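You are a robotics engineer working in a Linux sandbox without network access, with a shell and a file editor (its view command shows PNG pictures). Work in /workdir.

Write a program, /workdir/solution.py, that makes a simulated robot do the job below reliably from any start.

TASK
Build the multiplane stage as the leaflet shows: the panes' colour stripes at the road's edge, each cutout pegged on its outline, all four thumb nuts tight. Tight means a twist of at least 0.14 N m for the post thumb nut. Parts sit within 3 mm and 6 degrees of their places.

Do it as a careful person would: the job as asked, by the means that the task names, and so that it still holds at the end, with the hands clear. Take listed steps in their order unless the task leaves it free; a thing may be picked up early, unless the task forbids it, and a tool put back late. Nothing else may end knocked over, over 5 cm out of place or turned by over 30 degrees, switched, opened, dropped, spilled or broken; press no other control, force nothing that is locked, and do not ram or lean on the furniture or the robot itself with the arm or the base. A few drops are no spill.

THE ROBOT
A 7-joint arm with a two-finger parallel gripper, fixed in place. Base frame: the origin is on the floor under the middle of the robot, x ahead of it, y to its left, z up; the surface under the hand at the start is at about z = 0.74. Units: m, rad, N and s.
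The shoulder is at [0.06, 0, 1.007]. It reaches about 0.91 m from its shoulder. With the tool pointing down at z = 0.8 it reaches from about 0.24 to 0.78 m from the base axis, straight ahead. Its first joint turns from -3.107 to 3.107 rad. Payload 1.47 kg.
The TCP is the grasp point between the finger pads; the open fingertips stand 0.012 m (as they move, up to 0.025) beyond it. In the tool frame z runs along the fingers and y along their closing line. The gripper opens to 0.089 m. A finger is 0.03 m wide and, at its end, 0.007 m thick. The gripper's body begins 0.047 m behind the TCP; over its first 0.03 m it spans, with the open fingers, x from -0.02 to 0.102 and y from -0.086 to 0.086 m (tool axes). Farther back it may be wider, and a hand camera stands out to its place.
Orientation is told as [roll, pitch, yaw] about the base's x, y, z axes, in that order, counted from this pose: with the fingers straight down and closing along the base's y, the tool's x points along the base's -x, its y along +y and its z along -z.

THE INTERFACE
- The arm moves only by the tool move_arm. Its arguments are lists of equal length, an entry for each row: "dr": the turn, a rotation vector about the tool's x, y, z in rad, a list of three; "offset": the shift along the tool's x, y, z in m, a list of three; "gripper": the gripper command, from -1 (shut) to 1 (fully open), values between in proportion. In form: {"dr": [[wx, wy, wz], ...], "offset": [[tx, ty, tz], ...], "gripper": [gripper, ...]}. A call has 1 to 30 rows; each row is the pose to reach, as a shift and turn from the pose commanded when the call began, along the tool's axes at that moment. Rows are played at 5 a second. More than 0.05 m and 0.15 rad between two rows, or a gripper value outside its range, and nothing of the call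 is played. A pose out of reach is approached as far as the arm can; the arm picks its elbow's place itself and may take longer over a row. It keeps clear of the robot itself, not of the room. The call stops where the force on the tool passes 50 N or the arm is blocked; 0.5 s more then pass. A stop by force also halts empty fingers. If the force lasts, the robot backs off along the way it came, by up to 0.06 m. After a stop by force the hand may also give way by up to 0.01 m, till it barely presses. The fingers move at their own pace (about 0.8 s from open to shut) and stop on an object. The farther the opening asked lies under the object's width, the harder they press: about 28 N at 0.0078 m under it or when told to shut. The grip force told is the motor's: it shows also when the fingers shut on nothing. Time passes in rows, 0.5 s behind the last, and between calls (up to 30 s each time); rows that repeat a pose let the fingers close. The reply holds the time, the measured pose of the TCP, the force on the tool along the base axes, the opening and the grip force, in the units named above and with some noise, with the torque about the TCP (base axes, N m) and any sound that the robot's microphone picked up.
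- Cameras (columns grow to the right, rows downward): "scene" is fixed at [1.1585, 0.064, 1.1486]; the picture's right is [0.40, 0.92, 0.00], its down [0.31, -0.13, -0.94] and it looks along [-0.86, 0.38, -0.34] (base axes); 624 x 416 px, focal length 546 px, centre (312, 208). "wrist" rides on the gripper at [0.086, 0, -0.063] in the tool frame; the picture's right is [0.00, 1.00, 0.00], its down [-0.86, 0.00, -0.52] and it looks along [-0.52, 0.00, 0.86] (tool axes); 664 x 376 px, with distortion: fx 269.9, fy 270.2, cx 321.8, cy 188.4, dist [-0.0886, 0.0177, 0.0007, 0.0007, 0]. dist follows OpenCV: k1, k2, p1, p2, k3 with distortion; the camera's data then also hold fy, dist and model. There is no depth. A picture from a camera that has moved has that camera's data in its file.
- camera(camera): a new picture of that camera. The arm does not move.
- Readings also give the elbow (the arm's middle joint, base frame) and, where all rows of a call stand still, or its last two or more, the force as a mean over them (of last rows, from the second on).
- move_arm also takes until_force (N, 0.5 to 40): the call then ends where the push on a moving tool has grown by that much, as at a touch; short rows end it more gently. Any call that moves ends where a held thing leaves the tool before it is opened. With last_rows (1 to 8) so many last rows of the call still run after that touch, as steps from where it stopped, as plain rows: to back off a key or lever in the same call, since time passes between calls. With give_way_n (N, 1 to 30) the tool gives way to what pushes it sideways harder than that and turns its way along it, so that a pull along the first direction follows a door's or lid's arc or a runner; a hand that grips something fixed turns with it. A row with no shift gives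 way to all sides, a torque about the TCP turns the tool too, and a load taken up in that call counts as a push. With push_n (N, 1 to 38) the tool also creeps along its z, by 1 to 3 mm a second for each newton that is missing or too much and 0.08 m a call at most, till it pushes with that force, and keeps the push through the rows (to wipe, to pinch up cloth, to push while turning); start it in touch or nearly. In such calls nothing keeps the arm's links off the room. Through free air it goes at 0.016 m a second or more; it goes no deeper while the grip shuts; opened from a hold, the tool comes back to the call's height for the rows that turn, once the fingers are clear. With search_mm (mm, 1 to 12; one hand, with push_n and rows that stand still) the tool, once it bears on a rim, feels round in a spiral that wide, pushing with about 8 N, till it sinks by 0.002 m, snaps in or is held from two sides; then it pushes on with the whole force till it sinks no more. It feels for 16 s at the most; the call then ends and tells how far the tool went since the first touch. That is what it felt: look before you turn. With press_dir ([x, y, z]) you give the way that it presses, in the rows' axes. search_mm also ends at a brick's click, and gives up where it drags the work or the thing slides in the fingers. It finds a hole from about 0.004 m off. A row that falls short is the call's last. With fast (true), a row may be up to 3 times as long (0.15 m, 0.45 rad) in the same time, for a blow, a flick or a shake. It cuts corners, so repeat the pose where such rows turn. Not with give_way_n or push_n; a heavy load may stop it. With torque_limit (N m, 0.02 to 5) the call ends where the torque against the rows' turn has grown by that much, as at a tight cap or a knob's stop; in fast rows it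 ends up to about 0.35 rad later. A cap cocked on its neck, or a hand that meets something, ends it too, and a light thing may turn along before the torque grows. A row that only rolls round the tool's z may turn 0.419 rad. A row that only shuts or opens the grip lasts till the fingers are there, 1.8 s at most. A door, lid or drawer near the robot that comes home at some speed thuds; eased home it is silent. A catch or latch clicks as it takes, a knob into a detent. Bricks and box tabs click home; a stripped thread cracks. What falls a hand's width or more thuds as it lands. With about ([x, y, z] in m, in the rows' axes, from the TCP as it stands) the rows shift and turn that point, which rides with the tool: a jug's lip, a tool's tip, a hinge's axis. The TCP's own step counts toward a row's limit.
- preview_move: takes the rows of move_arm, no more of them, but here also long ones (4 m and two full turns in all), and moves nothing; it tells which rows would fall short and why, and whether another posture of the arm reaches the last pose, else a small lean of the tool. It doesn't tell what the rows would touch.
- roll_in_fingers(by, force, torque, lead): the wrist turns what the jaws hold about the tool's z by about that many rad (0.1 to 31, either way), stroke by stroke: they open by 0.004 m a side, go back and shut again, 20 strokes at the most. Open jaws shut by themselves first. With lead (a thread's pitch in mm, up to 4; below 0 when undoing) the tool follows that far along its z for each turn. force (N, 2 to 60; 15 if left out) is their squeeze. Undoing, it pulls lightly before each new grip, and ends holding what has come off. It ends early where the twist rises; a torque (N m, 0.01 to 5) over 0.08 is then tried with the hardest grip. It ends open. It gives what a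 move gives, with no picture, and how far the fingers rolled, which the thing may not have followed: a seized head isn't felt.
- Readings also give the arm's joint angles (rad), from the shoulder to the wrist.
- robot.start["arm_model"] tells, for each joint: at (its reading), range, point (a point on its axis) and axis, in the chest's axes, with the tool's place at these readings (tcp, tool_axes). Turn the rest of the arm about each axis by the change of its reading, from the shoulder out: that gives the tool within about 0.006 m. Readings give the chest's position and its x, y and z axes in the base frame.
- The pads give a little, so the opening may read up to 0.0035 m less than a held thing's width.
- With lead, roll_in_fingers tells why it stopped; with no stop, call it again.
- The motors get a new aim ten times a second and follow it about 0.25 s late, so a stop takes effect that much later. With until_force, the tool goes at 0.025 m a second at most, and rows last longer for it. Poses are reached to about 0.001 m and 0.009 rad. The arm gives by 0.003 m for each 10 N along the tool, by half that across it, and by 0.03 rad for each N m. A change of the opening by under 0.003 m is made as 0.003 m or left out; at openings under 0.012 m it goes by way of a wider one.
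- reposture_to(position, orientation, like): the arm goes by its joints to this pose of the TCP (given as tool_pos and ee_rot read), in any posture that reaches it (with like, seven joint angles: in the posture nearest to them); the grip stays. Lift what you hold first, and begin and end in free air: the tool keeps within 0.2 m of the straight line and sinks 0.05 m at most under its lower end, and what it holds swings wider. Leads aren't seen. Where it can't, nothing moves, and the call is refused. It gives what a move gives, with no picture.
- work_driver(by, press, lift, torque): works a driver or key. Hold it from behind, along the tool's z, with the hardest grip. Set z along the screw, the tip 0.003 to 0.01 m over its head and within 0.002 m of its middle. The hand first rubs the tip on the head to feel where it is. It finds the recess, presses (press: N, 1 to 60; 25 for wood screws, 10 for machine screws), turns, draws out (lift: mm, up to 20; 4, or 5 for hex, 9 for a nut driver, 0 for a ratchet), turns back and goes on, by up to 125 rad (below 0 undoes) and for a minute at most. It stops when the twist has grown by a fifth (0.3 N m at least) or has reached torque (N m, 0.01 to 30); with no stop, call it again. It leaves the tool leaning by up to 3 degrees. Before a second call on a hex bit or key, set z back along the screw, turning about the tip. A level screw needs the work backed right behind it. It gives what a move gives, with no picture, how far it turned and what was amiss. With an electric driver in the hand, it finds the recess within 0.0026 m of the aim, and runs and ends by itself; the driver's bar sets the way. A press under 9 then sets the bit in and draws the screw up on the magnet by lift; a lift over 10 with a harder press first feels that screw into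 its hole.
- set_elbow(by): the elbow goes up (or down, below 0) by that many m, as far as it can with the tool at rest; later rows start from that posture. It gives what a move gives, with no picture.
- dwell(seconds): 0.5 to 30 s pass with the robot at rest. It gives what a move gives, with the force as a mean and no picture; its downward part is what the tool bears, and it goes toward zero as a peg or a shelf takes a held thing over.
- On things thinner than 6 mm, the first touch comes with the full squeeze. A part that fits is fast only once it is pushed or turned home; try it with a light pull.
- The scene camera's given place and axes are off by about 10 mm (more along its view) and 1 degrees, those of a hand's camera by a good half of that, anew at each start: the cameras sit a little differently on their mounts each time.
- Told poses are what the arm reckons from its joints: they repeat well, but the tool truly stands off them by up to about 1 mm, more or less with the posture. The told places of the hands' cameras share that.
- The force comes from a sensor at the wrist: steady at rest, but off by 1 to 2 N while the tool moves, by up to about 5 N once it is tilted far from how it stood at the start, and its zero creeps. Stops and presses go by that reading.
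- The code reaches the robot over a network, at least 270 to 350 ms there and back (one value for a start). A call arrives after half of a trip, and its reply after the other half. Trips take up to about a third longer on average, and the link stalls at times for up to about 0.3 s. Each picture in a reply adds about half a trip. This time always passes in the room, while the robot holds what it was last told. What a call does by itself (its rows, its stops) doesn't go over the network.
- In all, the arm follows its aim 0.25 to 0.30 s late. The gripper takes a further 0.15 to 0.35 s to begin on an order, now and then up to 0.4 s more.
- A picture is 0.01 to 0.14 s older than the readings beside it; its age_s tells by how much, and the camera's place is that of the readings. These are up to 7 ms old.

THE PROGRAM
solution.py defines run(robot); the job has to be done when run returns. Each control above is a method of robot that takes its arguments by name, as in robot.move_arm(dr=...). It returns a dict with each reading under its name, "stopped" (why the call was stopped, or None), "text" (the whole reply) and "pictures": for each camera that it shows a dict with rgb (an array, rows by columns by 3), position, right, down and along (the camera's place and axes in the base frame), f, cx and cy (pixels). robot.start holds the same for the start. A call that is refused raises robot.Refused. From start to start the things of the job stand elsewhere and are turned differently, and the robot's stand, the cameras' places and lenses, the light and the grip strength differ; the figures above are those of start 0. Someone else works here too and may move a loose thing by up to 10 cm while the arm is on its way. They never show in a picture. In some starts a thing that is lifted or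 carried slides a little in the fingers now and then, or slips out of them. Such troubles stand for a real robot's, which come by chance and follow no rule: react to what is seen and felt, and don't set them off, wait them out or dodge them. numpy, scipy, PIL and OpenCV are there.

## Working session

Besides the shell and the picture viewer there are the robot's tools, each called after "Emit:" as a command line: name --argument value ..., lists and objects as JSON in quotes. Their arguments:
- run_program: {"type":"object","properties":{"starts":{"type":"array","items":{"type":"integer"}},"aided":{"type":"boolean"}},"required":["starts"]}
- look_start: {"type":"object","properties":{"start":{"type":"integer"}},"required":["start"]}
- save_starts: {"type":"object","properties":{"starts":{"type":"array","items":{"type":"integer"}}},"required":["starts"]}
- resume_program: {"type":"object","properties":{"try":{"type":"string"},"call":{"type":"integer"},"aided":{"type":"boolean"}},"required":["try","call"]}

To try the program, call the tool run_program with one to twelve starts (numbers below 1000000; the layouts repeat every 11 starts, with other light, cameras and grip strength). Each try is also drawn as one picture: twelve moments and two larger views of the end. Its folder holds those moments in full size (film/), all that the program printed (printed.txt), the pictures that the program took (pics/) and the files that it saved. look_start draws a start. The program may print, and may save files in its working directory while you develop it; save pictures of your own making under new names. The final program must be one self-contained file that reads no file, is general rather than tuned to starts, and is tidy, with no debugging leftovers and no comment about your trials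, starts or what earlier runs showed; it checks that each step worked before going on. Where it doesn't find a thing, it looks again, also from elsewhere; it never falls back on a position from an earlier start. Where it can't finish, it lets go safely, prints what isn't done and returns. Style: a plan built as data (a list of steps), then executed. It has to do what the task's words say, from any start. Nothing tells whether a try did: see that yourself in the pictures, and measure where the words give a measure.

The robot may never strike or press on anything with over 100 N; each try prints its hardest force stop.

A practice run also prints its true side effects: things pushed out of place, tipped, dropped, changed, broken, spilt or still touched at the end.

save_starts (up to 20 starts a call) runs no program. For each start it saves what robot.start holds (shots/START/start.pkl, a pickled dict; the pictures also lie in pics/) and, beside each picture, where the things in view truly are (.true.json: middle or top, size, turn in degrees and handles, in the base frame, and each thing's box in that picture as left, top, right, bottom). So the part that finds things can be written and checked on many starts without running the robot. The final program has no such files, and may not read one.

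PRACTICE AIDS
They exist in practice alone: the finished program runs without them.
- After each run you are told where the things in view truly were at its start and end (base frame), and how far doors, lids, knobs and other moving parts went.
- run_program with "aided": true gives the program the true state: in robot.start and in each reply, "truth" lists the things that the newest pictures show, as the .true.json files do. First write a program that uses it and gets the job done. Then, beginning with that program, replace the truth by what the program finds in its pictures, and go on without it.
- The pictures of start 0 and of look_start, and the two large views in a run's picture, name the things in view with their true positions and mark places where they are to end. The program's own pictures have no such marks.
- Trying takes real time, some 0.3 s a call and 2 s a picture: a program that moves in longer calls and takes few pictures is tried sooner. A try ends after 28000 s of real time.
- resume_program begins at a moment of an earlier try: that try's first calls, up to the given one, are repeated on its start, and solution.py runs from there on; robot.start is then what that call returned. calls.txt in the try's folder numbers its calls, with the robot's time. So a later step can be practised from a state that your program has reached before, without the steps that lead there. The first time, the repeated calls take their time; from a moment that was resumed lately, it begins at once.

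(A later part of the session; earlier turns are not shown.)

```bash
cd /workdir; cat src/22_plan.py src/25_search.py src/27_judge.py
```

```text
# ---------------------------------------------------------------- the plan (mm)
# Each step names a part and the place of its upper face on the stage, in the leaflet's order.

Step = namedtuple("Step", "part x y z")
PLAN = [
    Step("tall riser", POST_X, 0, 30),
    Step("tall riser", -POST_X, 0, 30),
    Step("blue pane", 0, 0, 33),
    Step("sun", *OUTLINES["blue"]["sun"], 41),
    Step("cloud", *OUTLINES["blue"]["cloud"], 41),
    Step("medium riser", POST_X, 0, 57),
    Step("medium riser", -POST_X, 0, 57),
    Step("green pane", 0, 0, 60),
    Step("tree", *OUTLINES["green"]["tree"], 68),
    Step("house", *OUTLINES["green"]["house"], 68),
    Step("low riser", POST_X, 0, 78),
    Step("low riser", -POST_X, 0, 78),
    Step("purple pane", 0, 0, 81),
    Step("ramp", *OUTLINES["purple"]["ramp"], 89),
    Step("cat", *OUTLINES["purple"]["cat"], 89),
    Step("thumb nut", -POST_X, -POST_Y, 94),
    Step("thumb nut", POST_X, POST_Y, 94),
    Step("thumb nut", -POST_X, POST_Y, 94),
    Step("thumb nut", POST_X, -POST_Y, 94),
]


def seat_of(step):
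    return flat(step.x * MM, step.y * MM, step.z * MM)


def entry_of(step):
    """How far over its seat a part meets the posts or the pane."""
    shape = SHAPES[step.part]
    return PEG_LENGTH * MM if shape.kind == "cutout" else (POST_HEIGHT - step.z) * MM + shape.height


# ---------------------------------------------------------------- searching pictures

PALETTE = {
    "sky": [(185, 218, 238), (215, 235, 248)], "hill": [(179, 201, 154)], "road": [(156, 155, 156)],
    "mat": [(97, 127, 110)], "hole": [(20, 14, 6), (48, 42, 34)],
    "wood": [(223, 186, 139), (248, 212, 152)], "brown": [(144, 107, 84)], "black": [(62, 61, 61), (98, 96, 96)],
    "yellow": [(245, 215, 62), (200, 170, 38), (240, 232, 128)],
    "white": [(241, 241, 236)], "green": [(92, 154, 96), (56, 118, 52)], "red": [(195, 69, 64), (160, 42, 40)],
    "orange": [(237, 145, 71), (205, 112, 36)], "cream": [(236, 226, 204)], "blue": [(62, 108, 178), (100, 135, 180)],
    "purple": [(132, 90, 171)], "brass": [(125, 100, 38), (198, 160, 68), (240, 222, 125), (245, 243, 210)],
    "ochre": [(125, 100, 38), (160, 120, 30), (198, 160, 68), (215, 175, 70)]}
CELL, LEVEL, DIRECTIONS = 3 * MM, 6 * MM, 8


def likeness(rgb, colour):
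    """How well pixels match a colour, from 0 to 1; hue counts for more than brightness."""
    logs = np.log(np.maximum(rgb, 0) + 20)
    best = 0
    for sample in np.log(np.array(PALETTE[colour], np.float32) + 20):
        offset = logs - sample
        brightness = offset.mean(-1)
        hue = ((offset - brightness[..., None]) ** 2).sum(-1) / (0.075 + 0.13 * np.linalg.norm(sample - sample.mean())) ** 2
        best = np.maximum(best, np.exp(-0.5 * (hue + (brightness / 0.27) ** 2)))
    return best


class Chart:
    """A level rectangle about a frame, each place as the most upright view shows it. Its layers
    tell where there is each colour, each direction of edge, and a dark pit."""

    def __init__(self, views, frame, size):
        x, y = ((np.arange(round(side / CELL)) + 0.5) * CELL - side / 2 for side in size)
        self.points = apply(frame, np.stack(np.broadcast_arrays(x[None], y[:, None], 0.0), -1))
        picture, upright = np.zeros((3 * len(y), 3 * len(x), 3), np.float32), np.zeros((len(y), len(x)))
        for view in views:
            pixels = view.project(self.points)
            sight = view.place - self.points
            merit = view.shows(self.points, pixels, margin=6) * sight[..., 2] ** 2 / (sight ** 2).sum(-1) ** 1.25
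            better = np.kron(merit > upright, np.ones((3, 3), bool))
            picture[better] = view.sample(cv2.resize(pixels, None, fx=3, fy=3))[better]
            upright = np.maximum(upright, merit)
        picture = cv2.GaussianBlur(picture, (0, 0), 0.6)
        self.colours, self.shown = picture[1::3, 1::3].copy(), upright > 0
        roots = np.sqrt(np.maximum(picture, 0))
        dx, dy = (cv2.Sobel(roots, cv2.CV_32F, *order) / 8 for order in ((1, 0), (0, 1)))
        cosine, sine, power = (dx * dx - dy * dy).mean(2), 2 * (dx * dy).mean(2), (dx * dx + dy * dy).mean(2)
        grey, ring = roots.mean(2), cv2.circle(np.zeros((13, 13), np.uint8), (6, 6), 6, 1)
        depth = cv2.dilate(np.maximum(cv2.erode(grey, ring) - grey, 0), np.ones((5, 5)))[1::3, 1::3]
        self.layers = {"pit": (255 * self.shown * depth / (depth + 1)).astype(np.uint16)}
        for k in range(DIRECTIONS):
            angle = 2 * np.pi * k / DIRECTIONS
            across = np.maximum(-(cosine * np.cos(angle) + sine * np.sin(angle)) / (power + 1e-9), 0)
            response = (across ** 2 * power / (power + 0.22 ** 2)).astype(np.float32)
            self.layers[k] = (255 * self.shown * cv2.dilate(response, np.ones((4, 4)))[1::3, 1::3]).astype(np.uint16)

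    def layer(self, key):
        if key not in self.layers:
            self.layers[key] = (255 * self.shown * likeness(self.colours, key)).astype(np.uint16)
        return self.layers[key]


class Search:
    """Looks for shapes in some views, within a rectangle about a frame."""

    def __init__(self, views, frame, size):
        self.views, self.frame, self.size, self.charts = views, frame, size, {}

    def chart(self, z):
        level = round(z / LEVEL)
        if level not in self.charts:
            self.charts[level] = Chart(self.views, flat(*self.frame[:2, 3], level * LEVEL, yaw_of(self.frame)), self.size)
        return self.charts[level]

    def mean(self, points, keys, z, yaw, border):
        """For each place of a template, the mean of the layers under its points."""
        rows, columns = np.array(self.chart(z + points[0, 2]).shown.shape) - 2 * border
        total = np.zeros((rows, columns), np.uint16)
        cells = np.rint(apply(flat(0, 0, 0, yaw), points)[:, :2] / CELL).astype(int) + border
        for (i, j), height, key in zip(cells.tolist(), points[:, 2].tolist(), keys):
            total += self.chart(z + height).layer(key)[j:j + rows, i:i + columns]
        return total * np.float32(1 / (255 * len(points)))

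    def find(self, shape, down, ground, count):
        """The likeliest places of a shape that lies on this ground with this of its directions down, as (score, pose)."""
        lying, edges = shape.lying(down), shape.edges
        along, upward = edges.along @ lying[:3, :3].T, (edges.faces @ -down).max(1)
        upper = np.flatnonzero(np.where(edges.kind == CONTOUR, np.abs(upward) < 0.2, upward > 0.5) & (np.abs(along[:, 2]) < 0.7))
        upper = upper[::int(np.ceil(len(upper) / 70))]
        points, along = apply(lying, edges.point[upper]), along[upper]
        spots, colours = shape.upper_spots(lying)
        holes = spots[colours == "hole"]
        radius = np.linalg.norm(np.vstack([points, spots])[:, :2], axis=1).max()
        border = int(radius / CELL) + 2
        folds = shape.folds if abs(down[2]) > 0.99 else 1
        span = 2 * np.pi / folds if folds else 0
        best, best_yaw = 0, 0
        for yaw in np.linspace(0, span, int(span * radius / (1.3 * CELL)) + 1, endpoint=False):
            directions = np.rint((np.arctan2(along[:, 1], along[:, 0]) + yaw) * DIRECTIONS / np.pi).astype(int) % DIRECTIONS
            score = self.mean(points, directions.tolist(), ground, yaw, border) * self.mean(spots, colours.tolist(), ground, yaw, border)
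            if len(holes):
                score *= 0.5 + self.mean(holes, ["pit"] * len(holes), ground, yaw, border)
            best_yaw, best = np.where(score > best, yaw, best_yaw), np.maximum(score, best)
        peaks = np.argwhere((best == ndimage.maximum_filter(best, 7)) & (best > 0.04))
        peaks = sorted(map(tuple, peaks), key=lambda peak: -best[peak])[:count]
        places = self.chart(ground + points[0, 2]).points[border:, border:]
        return [(best[peak], flat(*places[peak][:2], ground, best_yaw[peak] + yaw_of(self.frame)) @ lying) for peak in peaks]


# ---------------------------------------------------------------- judging what is seen

CLEAR, DOUBTFUL, FAINT = 0.55, 0.36, 0.2
FALLEN = 0.75


def best_views(views, point, count):
    """Those of the views that show the point best."""
    views = [view for view in views if view.shows(point[None])[0]]
    return sorted(views, key=lambda view: np.linalg.norm((view.place - point) * (1, 1, 0.6)))[:count]


def colour_match(shape, T, views):
    """How well the shape's spots have their colours at this pose, from 0 to 1."""
    (points, colours), matches = shape.upper_spots(T), []
    for view in views if len(points) else []:
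        pixels = view.project(points)
        rgb, shown = view.sample(pixels[None])[0], view.shows(points, pixels)
        matches += [likeness(rgb[shown & (colours == colour)], colour) for colour in set(colours)]
    matches = np.concatenate(matches) if matches else []
    return np.mean(matches) if len(matches) > 3 else 0.0


def ochre_round(shape, T, views):
    """How much of what the views show round the shape is ochre, from 0 to 1."""
    shares = [0.0]
    for view in views:
        ring = shape.middle(T) + circle(0, 0, 1.6 * shape.radius, count=16) @ view.pose[:3, :2].T
        pixels = view.project(ring)
        shares += list(likeness(view.sample(pixels[None])[0], "ochre")[view.shows(ring, pixels)])
    return np.mean(shares)


def marks_seen(shape, T, views):
    """How plainly the views show the marks that face them at this pose, from -1 to 1; 0 where none does."""
    play, evidence = MM * np.array([(0, 0, 0), (1, 0, 0), (-1, 0, 0), (0, 1, 0), (0, -1, 0)]), []
    for view, mark in itertools.product(views, shape.marks):
        middles = apply(T, mark.point + play)
        if unit(view.place - middles[0]) @ T[:3, :3] @ mark.normal > mark.cone and view.shows(middles[:1])[0]:
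            beside = circle(0, 0, 6 * MM, count=8) @ view.pose[:3, :2].T if mark.beside is None else mark.beside @ T[:3, :3].T
            logs = np.log(view.sample(view.project(middles[:, None] + np.vstack([np.zeros(3), beside]))) + 20)
            contrast = np.linalg.norm(logs[:, 1:] - logs[:, :1], axis=2).min(1).max()
            evidence.append(contrast ** 2 / (contrast ** 2 + 0.14 ** 2))
    return 2 * np.mean(evidence) - 1 if evidence else 0.0


def sighting(shape, guess, views, sigma=(6 * MM,) * 3 + (0.25,) * 3, reaches=(7, 5, 4, 3, 2, 2)):
    """Fits a shape that lies near the guess; the fit's `merit` takes in its colours too. For a
    riser it counts whether its holes show, and whether it lies on a face. The round yellow parts have
    to stand out from what is round them."""
    fit = fit_edges(shape.edges, guess, views, sigma, reaches)
    in_view = min(1.0, fit.count / (0.2 * shape.edges.weight.sum()))
    fit.merit = fit.score * np.sqrt(colour_match(shape, fit.T, views)) * in_view
    if shape.kind == "riser":
        fit.merit *= (1 + 0.2 * marks_seen(shape, fit.T, views)) * (1 if np.abs(fit.T[2, :3]).max() > np.cos(0.06) else 0.86)
    if shape.kind == "nut" or shape.hides_pegs:
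        fit.merit *= np.clip(1.25 - 1.8 * ochre_round(shape, fit.T, views), 0, 1)
    return fit


def examine(shape, guess, views, tries):
    """The best fit of a shape about a guess. Till it is a clear one, it is shaken and fitted anew."""
    views, chance = best_views(views, guess[:3, 3], 3), np.random.default_rng(len(views))
    fits, turn = [sighting(shape, guess, views)], min(0.25, 6 * MM / shape.radius)
    for k in range(tries):
        fits = sorted(fits, key=lambda fit: -fit.merit)[:3]
        if fits[0].merit > CLEAR + 0.12 or fits[0].merit > CLEAR and k > tries / 4:
            break
        shaken = nudged(fits[k % len(fits)].T, chance.normal(0, 4 * MM, 3), chance.normal(0, turn, 3))
        fits.append(sighting(shape, shaken, views))
    if shape.kind == "riser":
        T = max(fits, key=lambda fit: fit.merit).T
        upright = max(np.vstack([T[:3, :3].T, -T[:3, :3].T]), key=lambda axis: axis[2])
        fits.append(sighting(shape, nudged(T, turn=np.cross(upright, UP)), views, (4 * MM,) * 3 + (0.01, 0.01, 0.1)))
    return max(fits, key=lambda fit: fit.merit)


def overlaps(shape, T, parts):
    """Whether a shape at this pose would take up the room of any of the parts."""
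    spots = shape.upper_spots(T)[0]
    return any(np.mean(cKDTree(apply(part.T, part.shape.spots)).query(spots)[0] < 6 * MM) > 0.4
               or shape.holds_within(apply(inv(T) @ part.T, part.shape.body), 3.3 * MM).sum() > 3 for part in parts
               if len(spots) and np.linalg.norm(part.T[:3, 3] - T[:3, 3]) < shape.radius + part.shape.radius)


def likely_places(search, shape, downs, grounds, count):
    places = [place for down in downs for ground in grounds for place in search.find(shape, down, ground, count)]
    return [T for _, T in sorted(places, key=lambda place: -place[0])]


def candidates(search, shape, downs, grounds, is_free):
    """Yields fits of a shape at free poses: the clear ones as they come, then the others, the best first."""
    places, unclear = likely_places(search, shape, downs, grounds, 10), []
    for count, tries in ((50, 4), (12, 30)):
        for T in itertools.islice(filter(is_free, places), count):
            fit = examine(shape, T, search.views, tries)
            if fit.merit > CLEAR and is_free(fit.T):
                yield fit
            else:
                unclear.append(fit)
        places = [fit.T for fit in sorted(unclear, key=lambda fit: -fit.merit)]
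    for fit in sorted(unclear, key=lambda fit: -fit.merit):
        if fit.merit > FAINT and is_free(fit.T):
            yield fit


def scrutinise(search, shape, guess, grounds, is_free):
    """The best fit, in any posture, of a shape that close views show about a guess."""
    def best(fits, count):
        fits = sorted((fit for fit in fits if is_free(fit.T)), key=lambda fit: -fit.merit * (1 + 0.25 * marks_seen(shape, fit.T, views)))
        return [fit for k, fit in enumerate(fits) if k == 0 or np.abs(difference(fit.T, fits[k - 1].T) / (2 * MM, 2 * MM, 2 * MM, 0.1, 0.1, 0.1)).max() > 1][:count]

    views = search.views
    places = [guess] + list(itertools.islice(filter(is_free, likely_places(search, shape, shape.downs, grounds, 2)), 30))
    fits = best([sighting(shape, T, views) for T in places], 5)
    fits = best([examine(shape, fit.T, views, 20) for fit in fits], 2)
    fits = best(fits + [sighting(shape, fit.T @ twin, views) for fit in fits for twin in shape.twins], 1)
    return fits[0] if fits else None


def resting(shape, T):
    """A fitted pose without a tilt that is only noise. A riser is the same either way up, and
    round parts get the axis that they are tipped about as their x."""
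    if shape.kind == "riser" and T[2, 2] < 0:
        T = T @ turned_over(shape.height / MM)
    if tilt_of(T) < (0.2 if shape.kind == "nut" else 0.04):
        return flat(*T[:3, 3], yaw_of(T))
    if shape.kind == "nut" and tilt_of(T) > np.pi - 0.2:
        return pose(T[:3, 3], (np.pi, 0, 0))
    if shape.kind == "nut" and abs(T[2, 2]) < 0.12:
        T = nudged(T, turn=np.cross(T[:3, 2], unit(T[:3, 2] * (1, 1, 0))))
    if (shape.hides_pegs or shape.kind == "nut") and 0.2 < tilt_of(T) < np.pi - 0.2:
        axis = np.cross(UP, T[:3, 2]) @ T[:3, :3]
        return T @ flat(0, 0, 0, wrap(2 * np.arctan2(axis[1], axis[0])) / 2)
    return T
```

```bash
cd /workdir; cat src/30_arm.py src/40_world.py
```

```text
# ---------------------------------------------------------------- the arm

FINGERS_DOWN = np.diag([-1.0, 1.0, -1.0])
MOUNT = pose((0.086, 0, -0.063), [[0, -0.8558, -0.5173], [1, 0, 0], [0, -0.5173, 0.8558]])
SHOULDER = np.array([0.06, 0.0, 1.007])
UPPER_ARM, FOREARM, FOREARM_DROOP, WRIST_OFFSET, HAND_LENGTH = 0.2976, 0.3511, 12.8 * DEG, 0.076, 0.2467
FULL_OPENING, FINGER_WIDTH = 0.089, 0.030
# A finger's thickness between two distances from its tip, and the corners of the gripper's parts, in mm.
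FINGER_PROFILE = np.array([(7, 0, 5), (10, 5, 10), (14, 10, 24), (18, 24, 36), (22, 36, 45), (28, 45, 52),
                           (40, 52, 59), (53, 59, 110)]) * MM
BODY_BOXES = np.array([((-22, -53, -80), (22, 53, -46)), ((-32, -53, -100), (32, 53, -62)),
                       ((-58, -20, -125), (0, 20, -80)), ((-42, -53, -290), (42, 53, -100)),
                       ((66, -20, -100), (112, 20, -50)), ((30, -8, -145), (95, 8, -75))]) * MM
FELL_SHORT = "the arm fell short"


class Trouble(Exception):
    """A step did not come off."""


class Rethink(Trouble):
    """A step has to be planned anew, though nothing has been touched."""


def tool_axes(yaw, lean=0.0, roll=0.0):
    """Fingers down at this yaw, leaning towards the camera's side, and rolled towards one finger."""
    return Rotation.from_euler("yxz", (lean, roll, yaw)).as_matrix() @ FINGERS_DOWN


def tool_yaw(T):
    return yaw_of(T[:3, :3] @ FINGERS_DOWN)


def bearing(point):
    return np.arctan2(point[1] - SHOULDER[1], point[0] - SHOULDER[0])


def tip_reach(opening):
    """How far the fingertips stand beyond the TCP."""
    return np.sqrt(0.056 ** 2 - ((opening - 0.017) / 2) ** 2) - 0.03085


def wrist_pose(T):
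    """The reach to spare for a tool pose, and about where the last joint then stands."""
    flange = T[:3, 3] - HAND_LENGTH * T[:3, 2] - SHOULDER
    outward = unit(flange - (flange @ T[:3, 2]) * T[:3, 2])
    spare = UPPER_ARM + FOREARM - np.linalg.norm(flange - WRIST_OFFSET * outward)
    return spare, np.arctan2(-outward @ T[:3, 1], outward @ T[:3, 0])


def wrist_swing(T):
    """About how far the forearm has to roll for a tool pose, with the elbow up."""
    flange = T[:3, 3] - HAND_LENGTH * T[:3, 2] - SHOULDER
    wrist = flange - WRIST_OFFSET * unit(flange - (flange @ T[:3, 2]) * T[:3, 2])
    span, ahead = np.linalg.norm(wrist), unit(wrist * (1, 1, 0))
    pitch = (np.arcsin(wrist[2] / span) - FOREARM_DROOP
             - np.arccos(np.clip((span ** 2 + FOREARM ** 2 - UPPER_ARM ** 2) / (2 * span * FOREARM), -1, 1)))
    return abs(np.arctan2(T[:3, 2] @ np.cross(UP, ahead), T[:3, 2] @ (np.sin(pitch) * ahead - np.cos(pitch) * UP)))


def can_reach(T, spare=0.004, twist=2.5):
    left, angle = wrist_pose(T)
    return left >= spare and abs(angle) <= twist


def drawn_in(T, spare=0.006):
    """The pose, shifted towards the robot as far as is needed to reach it."""
    for _ in range(4):
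        missing = spare - wrist_pose(T)[0]
        if missing > 0:
            towards = unit((T[:3, 3] - HAND_LENGTH * T[:3, 2] - SHOULDER) * (1, 1, 0))
            T = nudged(T, -missing * towards)
    return T


def unwound_yaw(T):
    """The tool's yaw, counted so that it changes evenly within the range of the last joint."""
    middle = bearing(T[:3, 3] - HAND_LENGTH * T[:3, 2]) - np.pi
    return middle + wrap(tool_yaw(T) - middle)


def finger_boxes(opening):
    """The fingers as boxes in the tool's frame."""
    thickness, start, end = FINGER_PROFILE.T
    tip, inner, half = tip_reach(opening), np.full(len(start), opening / 2), np.full(len(start), FINGER_WIDTH / 2)
    outer = np.minimum(inner + thickness, 0.087)
    return np.vstack([np.stack([np.c_[-half, low, tip - end], np.c_[half, high, tip - start]], 1)
                      for low, high in ((inner, outer), (-outer, -inner))])


def hand_boxes(opening):
    return np.vstack([finger_boxes(opening), BODY_BOXES])


def upward(T):
    """The way up within the plane of the pads."""
    return unit(UP - T[2, 1] * T[:3, 1])


def lowest(T, boxes):
    """The height of the lowest corner of boxes that ride with the pose."""
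    return T[2, 3] + (boxes * T[2, :3]).min(1).sum(1).min()


def overlook(point, yaw, lean, distance):
    """A tool pose whose camera sees the point from this far, clear of the fingers."""
    for yaw, lean in [(yaw, lean)] + [(bearing(point) - np.pi, more * DEG) for more in (20, 30, 40, 50)]:
        axes = tool_axes(yaw, lean)
        T = pose(point - axes @ apply(MOUNT, distance * unit((0, -0.17, 1))), axes)
        if can_reach(T, spare=-0.03):
            break
    return drawn_in(T)


def between(A, B, pivot=(0, 0, 0), step=0.04, turn=0.13):
    """Tool poses from A to B. The pivot, a point that rides with the tool, goes straight."""
    yaw_a, yaw_b = unwound_yaw(A), unwound_yaw(B)
    lean_a, lean_b = (flat(0, 0, 0, -yaw)[:3, :3] @ T[:3, :3] for yaw, T in ((yaw_a, A), (yaw_b, B)))
    tilt, start, end = rotvec(lean_a.T @ lean_b), apply(A, pivot), apply(B, pivot)
    angle = np.hypot(yaw_b - yaw_a, np.linalg.norm(tilt))
    count = int(max(1, np.ceil((np.linalg.norm(end - start) + angle * np.linalg.norm(pivot)) / step),
                    np.ceil(angle / turn)))
    poses = []
    for share in np.arange(1, count) / count:
        axes = flat(0, 0, 0, yaw_a + share * (yaw_b - yaw_a))[:3, :3] @ lean_a @ pose(turn=share * tilt)[:3, :3]
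        poses.append(pose(start + share * (end - start) - axes @ pivot, axes))
    return poses + [B]


class Arm:
    """Moves by poses in the base frame, and keeps track of the pose last commanded."""

    def __init__(self, robot):
        self.robot, self.reading = robot, robot.start
        self.eye, self.gain, self.bias = np.eye(4), 1.0, np.zeros(6)
        self.width, self.mount_readings = FULL_OPENING, []
        self.first_view = self.look()
        self.aim = self.T

    @property
    def told(self):
        return pose(self.reading["tool_pos"], Rotation.from_euler("xyz", self.reading["ee_rot"]).as_matrix() @ FINGERS_DOWN)

    @property
    def T(self):
        return nudged(self.told, self.bias[:3], self.bias[3:])

    @property
    def opening(self):
        return self.reading["opening"]

    @property
    def roll(self):
        return self.reading["joint angles"][6]

    def told_mount(self, view):
        """The camera's told pose on the tool. Its offset from the usual place turns with the hand, and so
        shows apart from the readings' own offset, which is level and stays put."""
        tool = view.told @ inv(MOUNT)
        self.mount_readings.append(np.c_[tool[:3, :3], np.eye(3), tool[:3, 3] - self.told[:3, 3]])
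        rows = np.vstack(self.mount_readings[:40] + [np.c_[np.diag([0.1, 0.1, 0.1, 0.25, 0.25, 2]), np.zeros(6)]])
        return nudged(MOUNT, np.linalg.lstsq(rows[:, :6], rows[:, 6], rcond=None)[0][:3])

    def view_of(self, picture):
        view = View(picture, self.eye)
        view.image, view.tool = view.image * self.gain, view.told @ inv(self.told_mount(view))
        self.bias = difference(view.tool, self.told)
        return view.hidden_by(view.tool, np.vstack([finger_boxes(self.opening + MM), BODY_BOXES[:1]]))

    def look(self):
        return self.view_of(self.robot.camera(camera="wrist")["pictures"]["wrist"])

    def adopt(self, reply):
        """Takes over the reply of a call that moved the tool by itself."""
        self.reading = reply
        self.aim = self.T
        return reply

    def play(self, poses, **options):
        """One call that plays the poses as rows."""
        rows = [inv(self.aim) @ T for T in poses]
        grip = float(np.clip(2 * self.width / FULL_OPENING - 1, -1, 1))
        self.reading = self.robot.move_arm(dr=[rotvec(row).tolist() for row in rows],
                                           offset=[row[:3, 3].tolist() for row in rows],
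                                           gripper=[grip] * len(rows), **options)
        start, self.aim = self.aim, poses[-1]
        way = self.aim[:3, 3] - start[:3, 3]
        if self.reading["stopped"]:
            self.aim = nudged(start, unit(way) * (unit(way) @ (self.T[:3, 3] - start[:3, 3])))
        error = difference(self.T, self.aim)
        if np.linalg.norm(error[:3]) > 4 * MM or np.linalg.norm(error[3:]) > 0.025:
            log("off aim", error * 1000, self.reading["text"][-420:-120])
            self.aim = self.T
            return self.reading["stopped"] or (FELL_SHORT if "out of reach" in self.reading["text"] else None)
        if not options and np.linalg.norm(way) > 0.03:
            self.aim = nudged(self.aim, 0.2 * error[:3], 0.2 * error[3:])
        return self.reading["stopped"]

    def follow(self, poses, **options):
        """Goes through closely spaced poses; returns why it was stopped, or None."""
        while poses:
            poses = between(self.aim, poses[0], step=0.049, turn=0.148) + poses[1:]
            stop = self.play(poses[:24], **options)
            if stop:
                return stop
            poses = poses[24:]
        return None

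    def roll_to(self, angle, lead=0.0, **options):
        """Rolls the hand till its last joint stands at about the angle, going ahead by the lead for
        each turn; returns how far it rolled."""
        start, joint = self.T, self.roll
        turns = np.linspace(0, angle - joint, int(abs(angle - joint) / 0.4) + 2)[1:]
        self.play([self.aim @ flat(0, 0, lead * turn / (2 * np.pi), turn) for turn in turns], **options)
        return self.roll - joint + wrap(yaw_of(inv(start) @ self.T) - self.roll + joint)

    def straighten(self):
        """Brings the elbow back over the line to the hand if it has drifted aside. The hand has to be in free air."""
        q, T = self.reading["joint angles"], self.T
        heading = bearing(T[:3, 3] - HAND_LENGTH * T[:3, 2])
        if max(abs(q[0] - heading), abs(q[2])) > 0.7:
            like = [float(angle) for angle in (heading, q[1] * np.cos(q[2]), 0, q[3], 0, q[5], wrist_pose(T)[1])]
            self.move(drawn_in(raised(self.aim, 0.03)))
            try:
                self.adopt(self.robot.reposture_to(position=self.reading["tool_pos"], orientation=self.reading["ee_rot"], like=like))
            except self.robot.Refused:
                self.adopt(self.robot.set_elbow(by=0.2))
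            log("straightened", q, self.reading["joint angles"], self.reading["stopped"])

    def move(self, *goals, pivot=(0, 0, 0), step=0.04, **options):
        """Goes through the goals in straight lines, drawing in what lies out of reach between them."""
        poses = [self.aim]
        for goal in goals:
            leg = between(poses[-1], goal, pivot, step)
            for T in [drawn_in(T, 0.002) for T in leg[:-1]] + [goal]:
                poses += between(poses[-1], T, step=0.049, turn=0.148)
        return self.follow(poses[1:], **options)

    def slide(self, shift, force, step):
        """Shifts the tool slowly; tells whether it met something on the way."""
        count = int(np.ceil(np.linalg.norm(shift) / step))
        poses = [nudged(self.aim, np.asarray(shift) * k / count) for k in range(1, count + 1)]
        return self.follow(poses, until_force=force) is not None

    def set_opening(self, width):
        self.width = width
        self.follow([self.aim] * 2)

    def wait(self):
        self.reading = self.robot.dwell(seconds=0.5)

    def settle(self, goal, points, tolerance=0.45 * MM, tries=6):
        """Brings the points, which ride with the tool, sideways onto their places for the goal pose.
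        The joints stick over short ways, so each correction is run up to from above."""
        for _ in range(tries):
            error = np.linalg.norm((apply(self.T, points) - apply(goal, points))[:, :2], axis=1).max()
            if error < tolerance and abs(self.T[2, 3] - goal[2, 3]) < 1.5 * MM:
                break
            miss, offset = difference(goal, self.T), difference(self.aim, self.T)
            aim = nudged(self.aim, miss[:3] - 0.4 * offset[:3], miss[3:] - 0.4 * offset[3:])
            self.move(nudged(aim, (0, 0, 3 * MM), (0, 0, 0.012)), aim)
        return error


# ---------------------------------------------------------------- what stands where

STAGE_Z = MAT_Z + PLATE_THICKNESS * MM
BLOCK_HEIGHT = 8 * MM
LEAFLET_FOOT, LEAFLET_LEAN = 0.115, 62 * DEG
ROOM, LEAST_ROOM = 6 * MM, 1.5 * MM


class Part:
    """A part of the kit. `seat` is its place on the stage once it is built in."""

    def __init__(self, shape, T, seat=None):
        self.shape, self.T, self.seat = shape, T, seat
        self.pegs_known, self.needs_room = not shape.hides_pegs, False

    @property
    def points(self):
        return apply(self.T, self.shape.body)


class World:
    """The stage, the parts and the ground, as they were last seen; where which grips have failed, and
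    where a close look has lately shown that a part is not."""

    def __init__(self, stage):
        self.stage, self.parts, self.failures, self.refuted = stage, [], [], deque(maxlen=9)
        self.ground, self.mat = np.zeros((0, 3)), None

    @property
    def built(self):
        return [part for part in self.parts if part.seat is not None]

    @property
    def loose(self):
        return [part for part in self.parts if part.seat is None]

    @property
    def missing(self):
        return Counter(SHAPES[step.part] for step in PLAN) - Counter(part.shape for part in self.parts)

    @property
    def clear_height(self):
        """The height at which the hand and its load pass over everything."""
        return max([STAGE_Z + POST_HEIGHT * MM] + [apply(part.T, part.shape.hull)[:, 2].max() for part in self.loose]) + 0.03

    def besides(self, part):
        return [other for other in self.parts if other is not part]

    def move_stage(self, stage):
        self.stage = stage
        for part in self.built:
            part.T = stage @ part.seat

    def chart_ground(self, search):
        """Maps the table, the mat, and the wooden blocks on which panes and cutouts wait."""
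        chart = search.chart(MAT_Z)
        green = ndimage.binary_opening(chart.layer("mat") > 100, iterations=3)
        labels = ndimage.label(green)[0]
        cells = np.argwhere(green & (np.bincount(labels.ravel())[labels] > 800))[:, ::-1]
        if len(cells) < 5000:
            raise Trouble("the mat was not found")
        outline = np.rint(cv2.boxPoints(cv2.minAreaRect(cells.astype(np.float32)))).astype(np.int32)
        mat = cv2.fillConvexPoly(np.zeros(green.shape, np.uint8), outline, 1) > 0
        xy = chart.points[..., :2]
        solid = [part.points[:, :2] for part in self.parts if part.shape.kind != "pane"]
        covered = cKDTree(np.vstack(solid + [apply(self.stage, SHAPES["base"].body)[:, :2]])).query(xy)[0] < 5 * MM
        wood = search.chart(MAT_Z + BLOCK_HEIGHT).layer("wood") > 80
        blocks = ndimage.binary_opening(wood & ndimage.binary_erosion(mat, iterations=4) & ~covered, np.ones((2, 2)))
        self.ground = np.dstack([xy, np.where(mat, MAT_Z, TABLE_Z) + blocks * BLOCK_HEIGHT]).reshape(-1, 3)
        self.mat = cKDTree(xy[ndimage.binary_erosion(mat, iterations=2)])

    def on_mat(self, points):
        return self.mat.query(points[:, :2], distance_upper_bound=CELL)[0] < CELL

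    def block(self, T, shape):
        """Notes that something stands where the shape would lie at this pose."""
        self.ground = np.vstack([self.ground, apply(raised(T, 0.01), shape.body)])

    def grounds(self, shape, anywhere):
        """The heights of what a loose part is likely to lie on, or may lie on at all."""
        grounds = [MAT_Z + BLOCK_HEIGHT] if shape.kind == "pane" else [MAT_Z + MM, TABLE_Z + MM]
        if anywhere:
            grounds += [MAT_Z + 0.013, MAT_Z + 0.03] + sorted({part.T[2, 3].round(2) for part in self.built})[-3:]
            grounds += [self.stage[2, 3] + POST_HEIGHT * MM] * (shape.kind != "cutout")
        return grounds

    def height_of(self, shape, T):
        """How far a shape at this pose is over the mat or the table."""
        points = apply(T, shape.body)
        return (points[:, 2] - np.where(self.on_mat(points), MAT_Z, TABLE_Z)).min()

    def settled(self, shape, T):
        """A fitted pose without its noise, and not sunk into the ground."""
        T = resting(shape, T)
        return raised(T, np.clip(-self.height_of(shape, T), 0, 2 * MM))

    def could_lie(self, shape, T, others):
        """Whether a part could lie at this pose among the others: not sunk, not afloat, and not in the leaflet."""
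        height, leeway = self.height_of(shape, T), 5 * MM if shape.kind == "cutout" else 2 * shape.radius
        if height < -6 * MM or self.intrusion(T, shape.bounds) > leeway or overlaps(shape, T, others):
            return False
        if height < BLOCK_HEIGHT + 5 * MM:
            return True
        things = np.vstack([apply(self.stage, SHAPES["base"].body)] + [part.points for part in others])
        return gap_to(T, shape.bounds + [[-3 * MM], [3 * MM]], things) < ROOM

    def is_perched(self, part):
        """Whether a part lies on the stage's base or on another part."""
        points = part.points
        under = np.vstack([apply(self.stage, SHAPES["base"].body)] + [other.points for other in self.besides(part)])
        under = under[under[:, 2] < points[:, 2].mean()]
        return np.mean(cKDTree(under[:, :2]).query(points[:, :2])[0] < 2.5 * MM) > 0.1

    def after(self, steps):
        """The world as it will be when these steps are done."""
        world, names = copy.copy(self), [step.part for step in steps]
        world.parts = self.built + [part for part in self.loose
                                    if names.count(part.shape.name) < sum(other.shape is part.shape for other in self.loose)]
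        for step in steps:
            world.parts.append(Part(SHAPES[step.part], self.stage @ seat_of(step), seat_of(step)))
        return world

    def intrusion(self, T, boxes=BODY_BOXES):
        """How far boxes that ride with the pose reach into the room where the leaflet may lean."""
        wall = self.stage @ pose((0, LEAFLET_FOOT, 0), (LEAFLET_LEAN, 0, 0))
        return max(0.0, -lowest(inv(wall) @ T, boxes))

    def obstacles(self, near, without=None):
        """Points on all that stands about a place."""
        points = [self.ground[np.abs(self.ground[:, :2] - near[:2]).max(1) < 0.15],
                  apply(self.stage, SHAPES["base"].body)] + [part.points for part in self.besides(without)]
        points = np.vstack(points)
        return points[np.linalg.norm(points[:, :2] - near[:2], axis=1) < 0.36]


def gap_to(T, boxes, points):
    """How near boxes that ride with the pose come to the points, up to ROOM."""
    local = apply(inv(T), points[points[:, 2] > lowest(T, boxes) - ROOM])
    local = local[((local > boxes[:, 0].min(0) - ROOM) & (local < boxes[:, 1].max(0) + ROOM)).all(1), None]
    outside = np.maximum(boxes[:, 0] - local, local - boxes[:, 1])
    return np.linalg.norm(np.maximum(outside, 0), axis=2).min(initial=ROOM)


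def hand_gap(poses, opening, points, under):
    """How near the hand comes to the points at any of the poses. What stays so far under the fingers doesn't count for them."""
    fingers, gap = finger_boxes(opening), ROOM
    for T in poses:
        gap = min(gap, gap_to(T, fingers, points[points[:, 2] > lowest(T, fingers) - under]), gap_to(T, BODY_BOXES, points))
        if gap == 0:
            break
    return gap
```

```bash
cd /workdir; cat src/50_grips.py
```

```text
# ---------------------------------------------------------------- choosing grips

RELEASE_GAP, STANDOFF, DEEPEST_DROP, NEIGHBOURHOOD = 7 * MM, 0.04, 7 * MM, 0.05
EASY, UNTURNED, UNDER_WAY, DISC_TIP, STEEPEST = 5.0, 20.0, 0.1, 21 * DEG, 66.5 * DEG
Way = namedtuple("Way", "grasp flip lean depth gap shift skew roll level", defaults=[0, 0, False])


class Grip:
    """A way to take a part that lies face up at T. `tool` is the tool's pose for it, `opening` that
    of the fingers on their way in, and `holds` are the poses that the part may then have in the
    tool: skewed fingers turn it into line as they shut."""

    way_in = lift = UP

    def __init__(self, way, T):
        grasp, lean, roll = way.grasp, way.lean, way.roll
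        self.way, self.width = way, grasp.width
        self.opening = grasp.width / np.cos(way.skew) + 0.034 * abs(np.tan(way.skew)) + way.depth * abs(np.sin(roll)) + way.gap
        from_corner = min(FINGER_WIDTH / 2, 0.3 * way.depth / max(abs(np.sin(lean)), 1e-6))
        contact = np.array([np.sign(lean) * (from_corner - FINGER_WIDTH / 2) + way.shift, 0, tip_reach(grasp.width)])
        sunk = (way.depth - (from_corner + np.sign(lean) * way.shift) * abs(np.sin(lean))
                - (grasp.width / 2 + 7 * MM) * abs(np.sin(roll)))
        frame = flat(*(apply(T, grasp.point) - apply(flat(0, 0, 0, yaw_of(T)), grasp.point)), yaw_of(T)) if way.level else T
        yaw = grasp.angle + (way.flip - 0.5) * np.pi
        self.tool, *aligned = (frame @ pose(grasp.point - sunk * UP - axes @ contact, axes) for axes in (
            tool_axes(yaw + way.skew, lean, roll), tool_axes(yaw, lean, roll), tool_axes(yaw, lean)))
        self.holds = [inv(tool) @ T for tool in aligned[:2 if roll else 1]]

    def lying(self, part, hold):
        """How the part is to be set down on the plane z = 0. A cutout stays tipped as it is, and a
        disc is tipped so that it falls over its pegs and shows their line."""
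        shape = part.shape
        if shape.hides_pegs:
            line = 0 if part.pegs_known else np.arctan2(hold[1, 1], hold[1, 0])
            return shape.lying(slanted([DISC_TIP / DEG], [line / DEG - 90])[0])
        return shape.lying(-part.T[2, :3] if shape.kind == "cutout" else -UP)


class TurningGrip(Grip):
    """A way to take a part by a handle, however it lies, so as to set it down nearer to face up."""

    def __init__(self, way, T):
        handle = way.grasp
        closing = T[:3, :3] @ handle.axis * (1 - 2 * way.flip)
        axes = tool_axes(np.arctan2(-closing[0], closing[1]), way.lean, np.arcsin(closing[2]))
        self.way, self.width, self.opening = way, handle.width, handle.width + way.gap
        self.tool = pose(apply(T, handle.point) - axes @ (way.shift, 0, tip_reach(handle.width) - way.depth), axes)
        self.holds = [inv(self.tool) @ T]

    def best_rest(self, shape, T, hold):
        """The cheapest (cost, direction that points down, drop) with which to let go of what was taken from T."""
        costs, downs = map(np.array, zip(*shape.rests, (UNTURNED, -T[2, :3])))
        present = costs[downs @ -T[2, :3] > np.cos(0.2)].min()
        costs = np.where((costs > present - 1) & (costs > 4), UNTURNED, costs)
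        in_tool = downs @ hold[:3, :3].T
        hand = (hand_boxes(self.width + RELEASE_GAP) * in_tool[:, None, None]).max(2).sum(2).max(1)
        drops = np.maximum(hand + 1.7 * MM - (in_tool @ apply(hold, shape.hull).T).max(1), 0)
        leans = np.arccos(np.clip(in_tool[:, 2], -1, 1))
        costs = costs + drops / (2.5 * MM) + (leans / (50 * DEG)) ** 2 + 50 * ((drops > DEEPEST_DROP) | (leans > STEEPEST))
        return costs.min(), downs[costs.argmin()], drops[costs.argmin()]

    def lying(self, part, hold):
        _, down, drop = self.best_rest(part.shape, part.T, hold)
        return raised(part.shape.lying(down), drop)


def grip_for(way, T):
    return (TurningGrip if isinstance(way.grasp, Handle) else Grip)(way, T)


@cache
def ways_to_grip(shape, fetching):
    """The ways to grip a shape that lies face up, as (cost, way). A part that is only fetched to a
    better place may be taken more steeply and askew."""
    leans = {"riser": [0, 10, 20, 30], "pane": [0, 10, 20], "cutout": [0, 10, 20, 30, 40], "nut": [0, 2, 4, 6, 8, 11]}[shape.kind]
    depths = {1.0: 0, 0.68: 3.0 if shape.kind == "pane" else 1.5}
    shifts, skews, rolls, levels = [0], [0], [0], [False]
    if fetching:
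        leans = [0, 10, 20, 30, 40, 47, 54, 60]
        if shape.kind == "nut":
            depths, shifts = {1.4: 0, 1.0: 0.3}, [0, 8, -8]
        elif shape.kind == "pane":
            skews = [0, 10, -10, 20, -20]
        elif shape.kind == "riser":
            depths, skews, rolls = {1.2: 0, 1.0: 0.5}, [0, 15, -15, 30, -30, 45, -45], [0, 10, -10, 20, -20]
        else:
            depths, levels = {2.0: 0.5, 1.6: 0.5, 1.3: 0.5, 1.0: 0, 0.72: 1.5}, [False, True]
    ways = []
    for grasp, flip, lean, depth, gap, shift, skew, roll, level in itertools.product(
            shape.grasps, (0, 1), leans + [-lean for lean in leans[1:5]], depths, (12, 7), shifts, skews, rolls, levels):
        cost = (grasp.cost / (3 if fetching else 1) + abs(lean) / 12 + (lean / 40) ** 2 + 0.2 * (lean < 0) + depths[depth]
                + 0.1 * (gap < 12) + abs(shift) / 8 + abs(skew) * shape.radius / 0.9 + abs(roll) / 3 + level * (1 + 3 * (depth < 1.2)))
        ways.append((cost, Way(grasp, flip, lean * DEG, grasp.depth * depth, gap * MM, shift * MM, skew * DEG, roll * DEG, level)))
    return ways


def ways_to_turn(shape, T):
    """The ways to grip a shape at T by its handles, as (cost, way). Steep fingers touch it with a corner of their pads."""
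    ways = []
    for handle in shape.handles:
        slope = abs(T[2, :3] @ handle.axis)
        for flip, lean, depth, shift in itertools.product((0, 1), (0, 15, 30, 40, 50, 58, 65, -15, -28, -37), (14, 9, 5, 3, 1.5),
                                                          (0, 6, -6, 10, -10, 12.5, -12.5)) if slope < 0.67 else []:
            grip = TurningGrip(Way(handle, flip, lean * DEG, depth * MM, 12 * MM, shift * MM), T)
            if lowest(grip.tool, finger_boxes(grip.width)) > TABLE_Z:
                cost = handle.cost + 2 * slope + (lean / 50) ** 2 + 4.5 / depth + (shift / 11) ** 2 + grip.best_rest(shape, T, grip.holds[0])[0]
                ways += [(cost, grip.way), (cost + 0.1, grip.way._replace(gap=7 * MM))] * int(cost < 50)
    return ways


class Site:
    """The surroundings of a place, with what it costs to work there. Plans keep the whole of
    their margins; work under way may use up most of them."""

    def __init__(self, world, part, T, margin=1.0):
        self.world, self.part, self.shape, self.T, self.margin, self.known = world, part, part.shape, T, margin, {}

    @cached_property
    def others(self):
        return self.world.obstacles(self.T[:3, 3], self.part)

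    @cached_property
    def everything(self):
        return np.vstack([self.others, apply(self.T, self.shape.body)])

    @cached_property
    def overhead(self):
        return self.others[self.others[:, 2] > apply(self.T, self.shape.hull)[:, 2].max() + 8 * MM]

    def gap(self, poses, opening, points):
        return hand_gap(poses, opening, points, 1.2 * MM * self.margin)

    def crowding(self, gap):
        return np.inf if gap < LEAST_ROOM * self.margin else 4 * (1 - gap / ROOM) ** 2 + (1 - gap / ROOM)

    def strain(self, tool):
        """The cost of a tool pose near the end of the arm's range, or near the leaflet."""
        spare, twist = wrist_pose(tool)
        if spare < 3 * MM * self.margin or abs(twist) > 2.85 - 0.3 * self.margin or -tool[2, 2] < np.cos(STEEPEST) - 0.1 * (1 - self.margin):
            return np.inf
        swing = 2.5 * np.clip(wrist_swing(tool) - 1.2, 0, 1) if spare > 0.06 else 0
        return max(0, 1 - spare / 0.015) + max(0, abs(twist) - 2.0) + 0.05 * abs(twist) + swing + 200 * self.world.intrusion(tool)

    def taking(self, grip):
        """The cost of taking the part with a grip; also settles its way in and the direction of its lift."""
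        tool, back = grip.tool, -grip.tool[:3, 2]

        def entering(direction):
            return self.crowding(self.gap([nudged(tool, by * direction) for by in (0, 0.01, 0.025, STANDOFF)], grip.opening, self.everything))

        def lifting(direction):
            shifts = [6 * MM * UP + by * direction for by in (0, 0.015, 0.03, 0.05, 0.08)]
            return self.crowding(min(
                self.gap([tool] + [nudged(tool, shift) for shift in shifts], grip.width, self.others),
                self.gap([nudged(tool, STANDOFF * grip.way_in + by * direction) for by in (0.02, 0.045)], grip.opening, self.others),
                *(gap_to(nudged(self.T, shift), self.shape.bounds, self.overhead) for shift in shifts)))

        cost = self.strain(tool)
        if cost == np.inf or self.crowding(self.gap([tool], grip.opening, self.everything)) == np.inf:
            return np.inf
        extra, _, grip.way_in = min((entering(way) + 0.3 * k, k, way) for k, way in enumerate((back, upward(tool))))
        more, _, grip.lift = min((lifting(way), k, way) for k, way in enumerate((UP, back)))
        return cost + extra + more

    def lowering(self, tool, width, entry):
        """The cost of lowering the tool to a pose from over the entry height, and of opening it there."""
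        key = (np.round(tool, 3) + 0.0).tobytes()
            cost = self.strain(tool) + self.strain(raised(tool, entry + 5 * MM))
            if cost < np.inf:
                way_down = [raised(tool, by) for by in (0, 0.008, 0.02, 0.035, 0.055)]
                cost += self.crowding(min(self.gap(way_down, width + RELEASE_GAP, self.others), self.gap([tool], width, self.others)))
            self.known[key] = cost

    def seating(self, hold, width, entry):
        """The cheapest (cost, yaw) at which the part, held at `hold`, goes into its seat here."""
        folds = self.shape.folds or 24
        return min((self.lowering(self.T @ flat(0, 0, 0, yaw) @ inv(hold), width, entry), yaw)
                   for yaw in 2 * np.pi * np.arange(folds) / folds)


def choose_grip(world, part, step=None, T=None, limit=np.inf, seat=None):
    """The cheapest (cost, grip) that takes a part from T to its seat for the step; without a step,
    one that only fetches or turns it."""
    site, best = Site(world, part, part.T if T is None else T), (limit, None)
    seat = seat or step and Site(world, part, world.stage @ seat_of(step))
    ways = ways_to_grip(part.shape, step is None) if tilt_of(site.T) < FALLEN else []
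    if step is None and tilt_of(site.T) > 0.45:
        ways = ways + ways_to_turn(part.shape, site.T)
    if step and part.shape.kind == "nut":
        needed = max(0, 4 * MM - wrist_pose(raised(seat.T, 0.032) @ pose(turn=FINGERS_DOWN))[0]) / HAND_LENGTH
        ways = [(cost, way) for cost, way in ways if abs(way.lean) < needed + 2 * DEG * bool(needed) + 1e-6]
    for cost, way in sorted(ways, key=lambda way: way[0]):
        if cost >= best[0]:
            break
        cost += sum(0.7 + 2.5 * (failed.flip == way.flip and abs(failed.lean - way.lean) < 0.2) for place, failed in world.failures
                    if failed.grasp is way.grasp and np.linalg.norm(place - site.T[:3, 3]) < 0.02)
        grip = grip_for(way, site.T)
        cost += site.taking(grip)
        if step and cost < best[0]:
            cost += seat.seating(grip.holds[0], grip.width, entry_of(step))[0]
        if cost < best[0]:
            best = cost, grip
    return best


def resting_places(world, part, lying):
    """Poses at which a part could be set down for a new grip: a pane on the tips of the posts,
    beside its holes, and other parts on the open mat, with more room if they may fall over."""
    shape = part.shape
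    if shape.kind == "pane":
        return [world.stage @ flat(x, 0, POST_HEIGHT * MM + shape.height, yaw) for yaw in (0, np.pi) for x in (-0.012, 0.012)]
    lying, unsteady = nudged(lying, -shape.middle(lying) * (1, 1, 0)), tilt_of(part.T) > FALLEN
    things = [world.ground[world.ground[:, 2] > MAT_Z + MM], apply(world.stage, SHAPES["base"].body)]
    things += [world.ground[world.ground[:, 2] < MAT_Z - MM]] * int(unsteady) + [other.points for other in world.besides(part)]
    things, places = cKDTree(np.vstack(things)[:, :2]), []
    middles = world.mat.data[::11]
    for other in world.loose:
        if other.needs_room and other is not part:
            middles = middles[cKDTree(other.points[:, :2]).query(middles)[0] > NEIGHBOURHOOD + shape.radius]
    for middle in middles[things.query(middles)[0] > 17 * MM]:
        for turn in np.arange(0, 360 / (shape.folds or 360) if abs(lying[2, 2]) > 0.99 else 360, 45) * DEG:
            T = flat(*middle, MAT_Z, yaw_of(world.stage) + turn) @ lying
            footprint = apply(T, shape.body[::7])
            room = things.query(footprint[:, :2])[0].min()
            if room > 7 * MM and world.on_mat(footprint).all():
                places.append((np.linalg.norm(middle - world.stage[:2, 3]) - 12 * min(room, 0.045 if unsteady else 0.025), T))
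    return [T for _, T in sorted(places, key=lambda place: place[0])]


def landed(shape, T):
    """About how a part comes to lie that is let go at T."""
    if (0.6 if shape.kind == "cutout" else 0.1) < tilt_of(T) < 1.25:
        return flat(*shape.middle(T)[:2], MAT_Z + shape.height, yaw_of(T))
    return resting(shape, T)


def choose_rest(world, part, grip, hold, step, later):
    """Where to set down a part that is held at `hold`, so that in the world `later` it can be taken
    to its seat or, failing that, be turned further."""
    seat, best, passed = Site(later, part, later.stage @ seat_of(step)), (np.inf, None), []
    for T in resting_places(world, part, grip.lying(part, hold)):
        if any(np.linalg.norm(T[:3, 3] - other[:3, 3]) < 0.025 and np.abs(T - other).max() < 0.3 for other in passed):
            continue
        cost, yaw = Site(world, part, T).seating(hold, grip.width, 0)
        if cost < EASY:
            passed.append(T)
            T = T @ flat(0, 0, 0, yaw)
            then = landed(part.shape, T)
            if tilt_of(then) < FALLEN:
                cost, patience = cost + choose_grip(later, part, step, then, min(best[0], 2 * EASY), seat)[0], 6
            else:
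                cost, patience = cost + choose_grip(world, part, None, then, UNTURNED)[0], 0.7
            best = min(best, (cost, T), key=lambda place: place[0])
            if best[0] < 1 + len(passed) / patience or len(passed) > 60:
                break
    return best[1]
```

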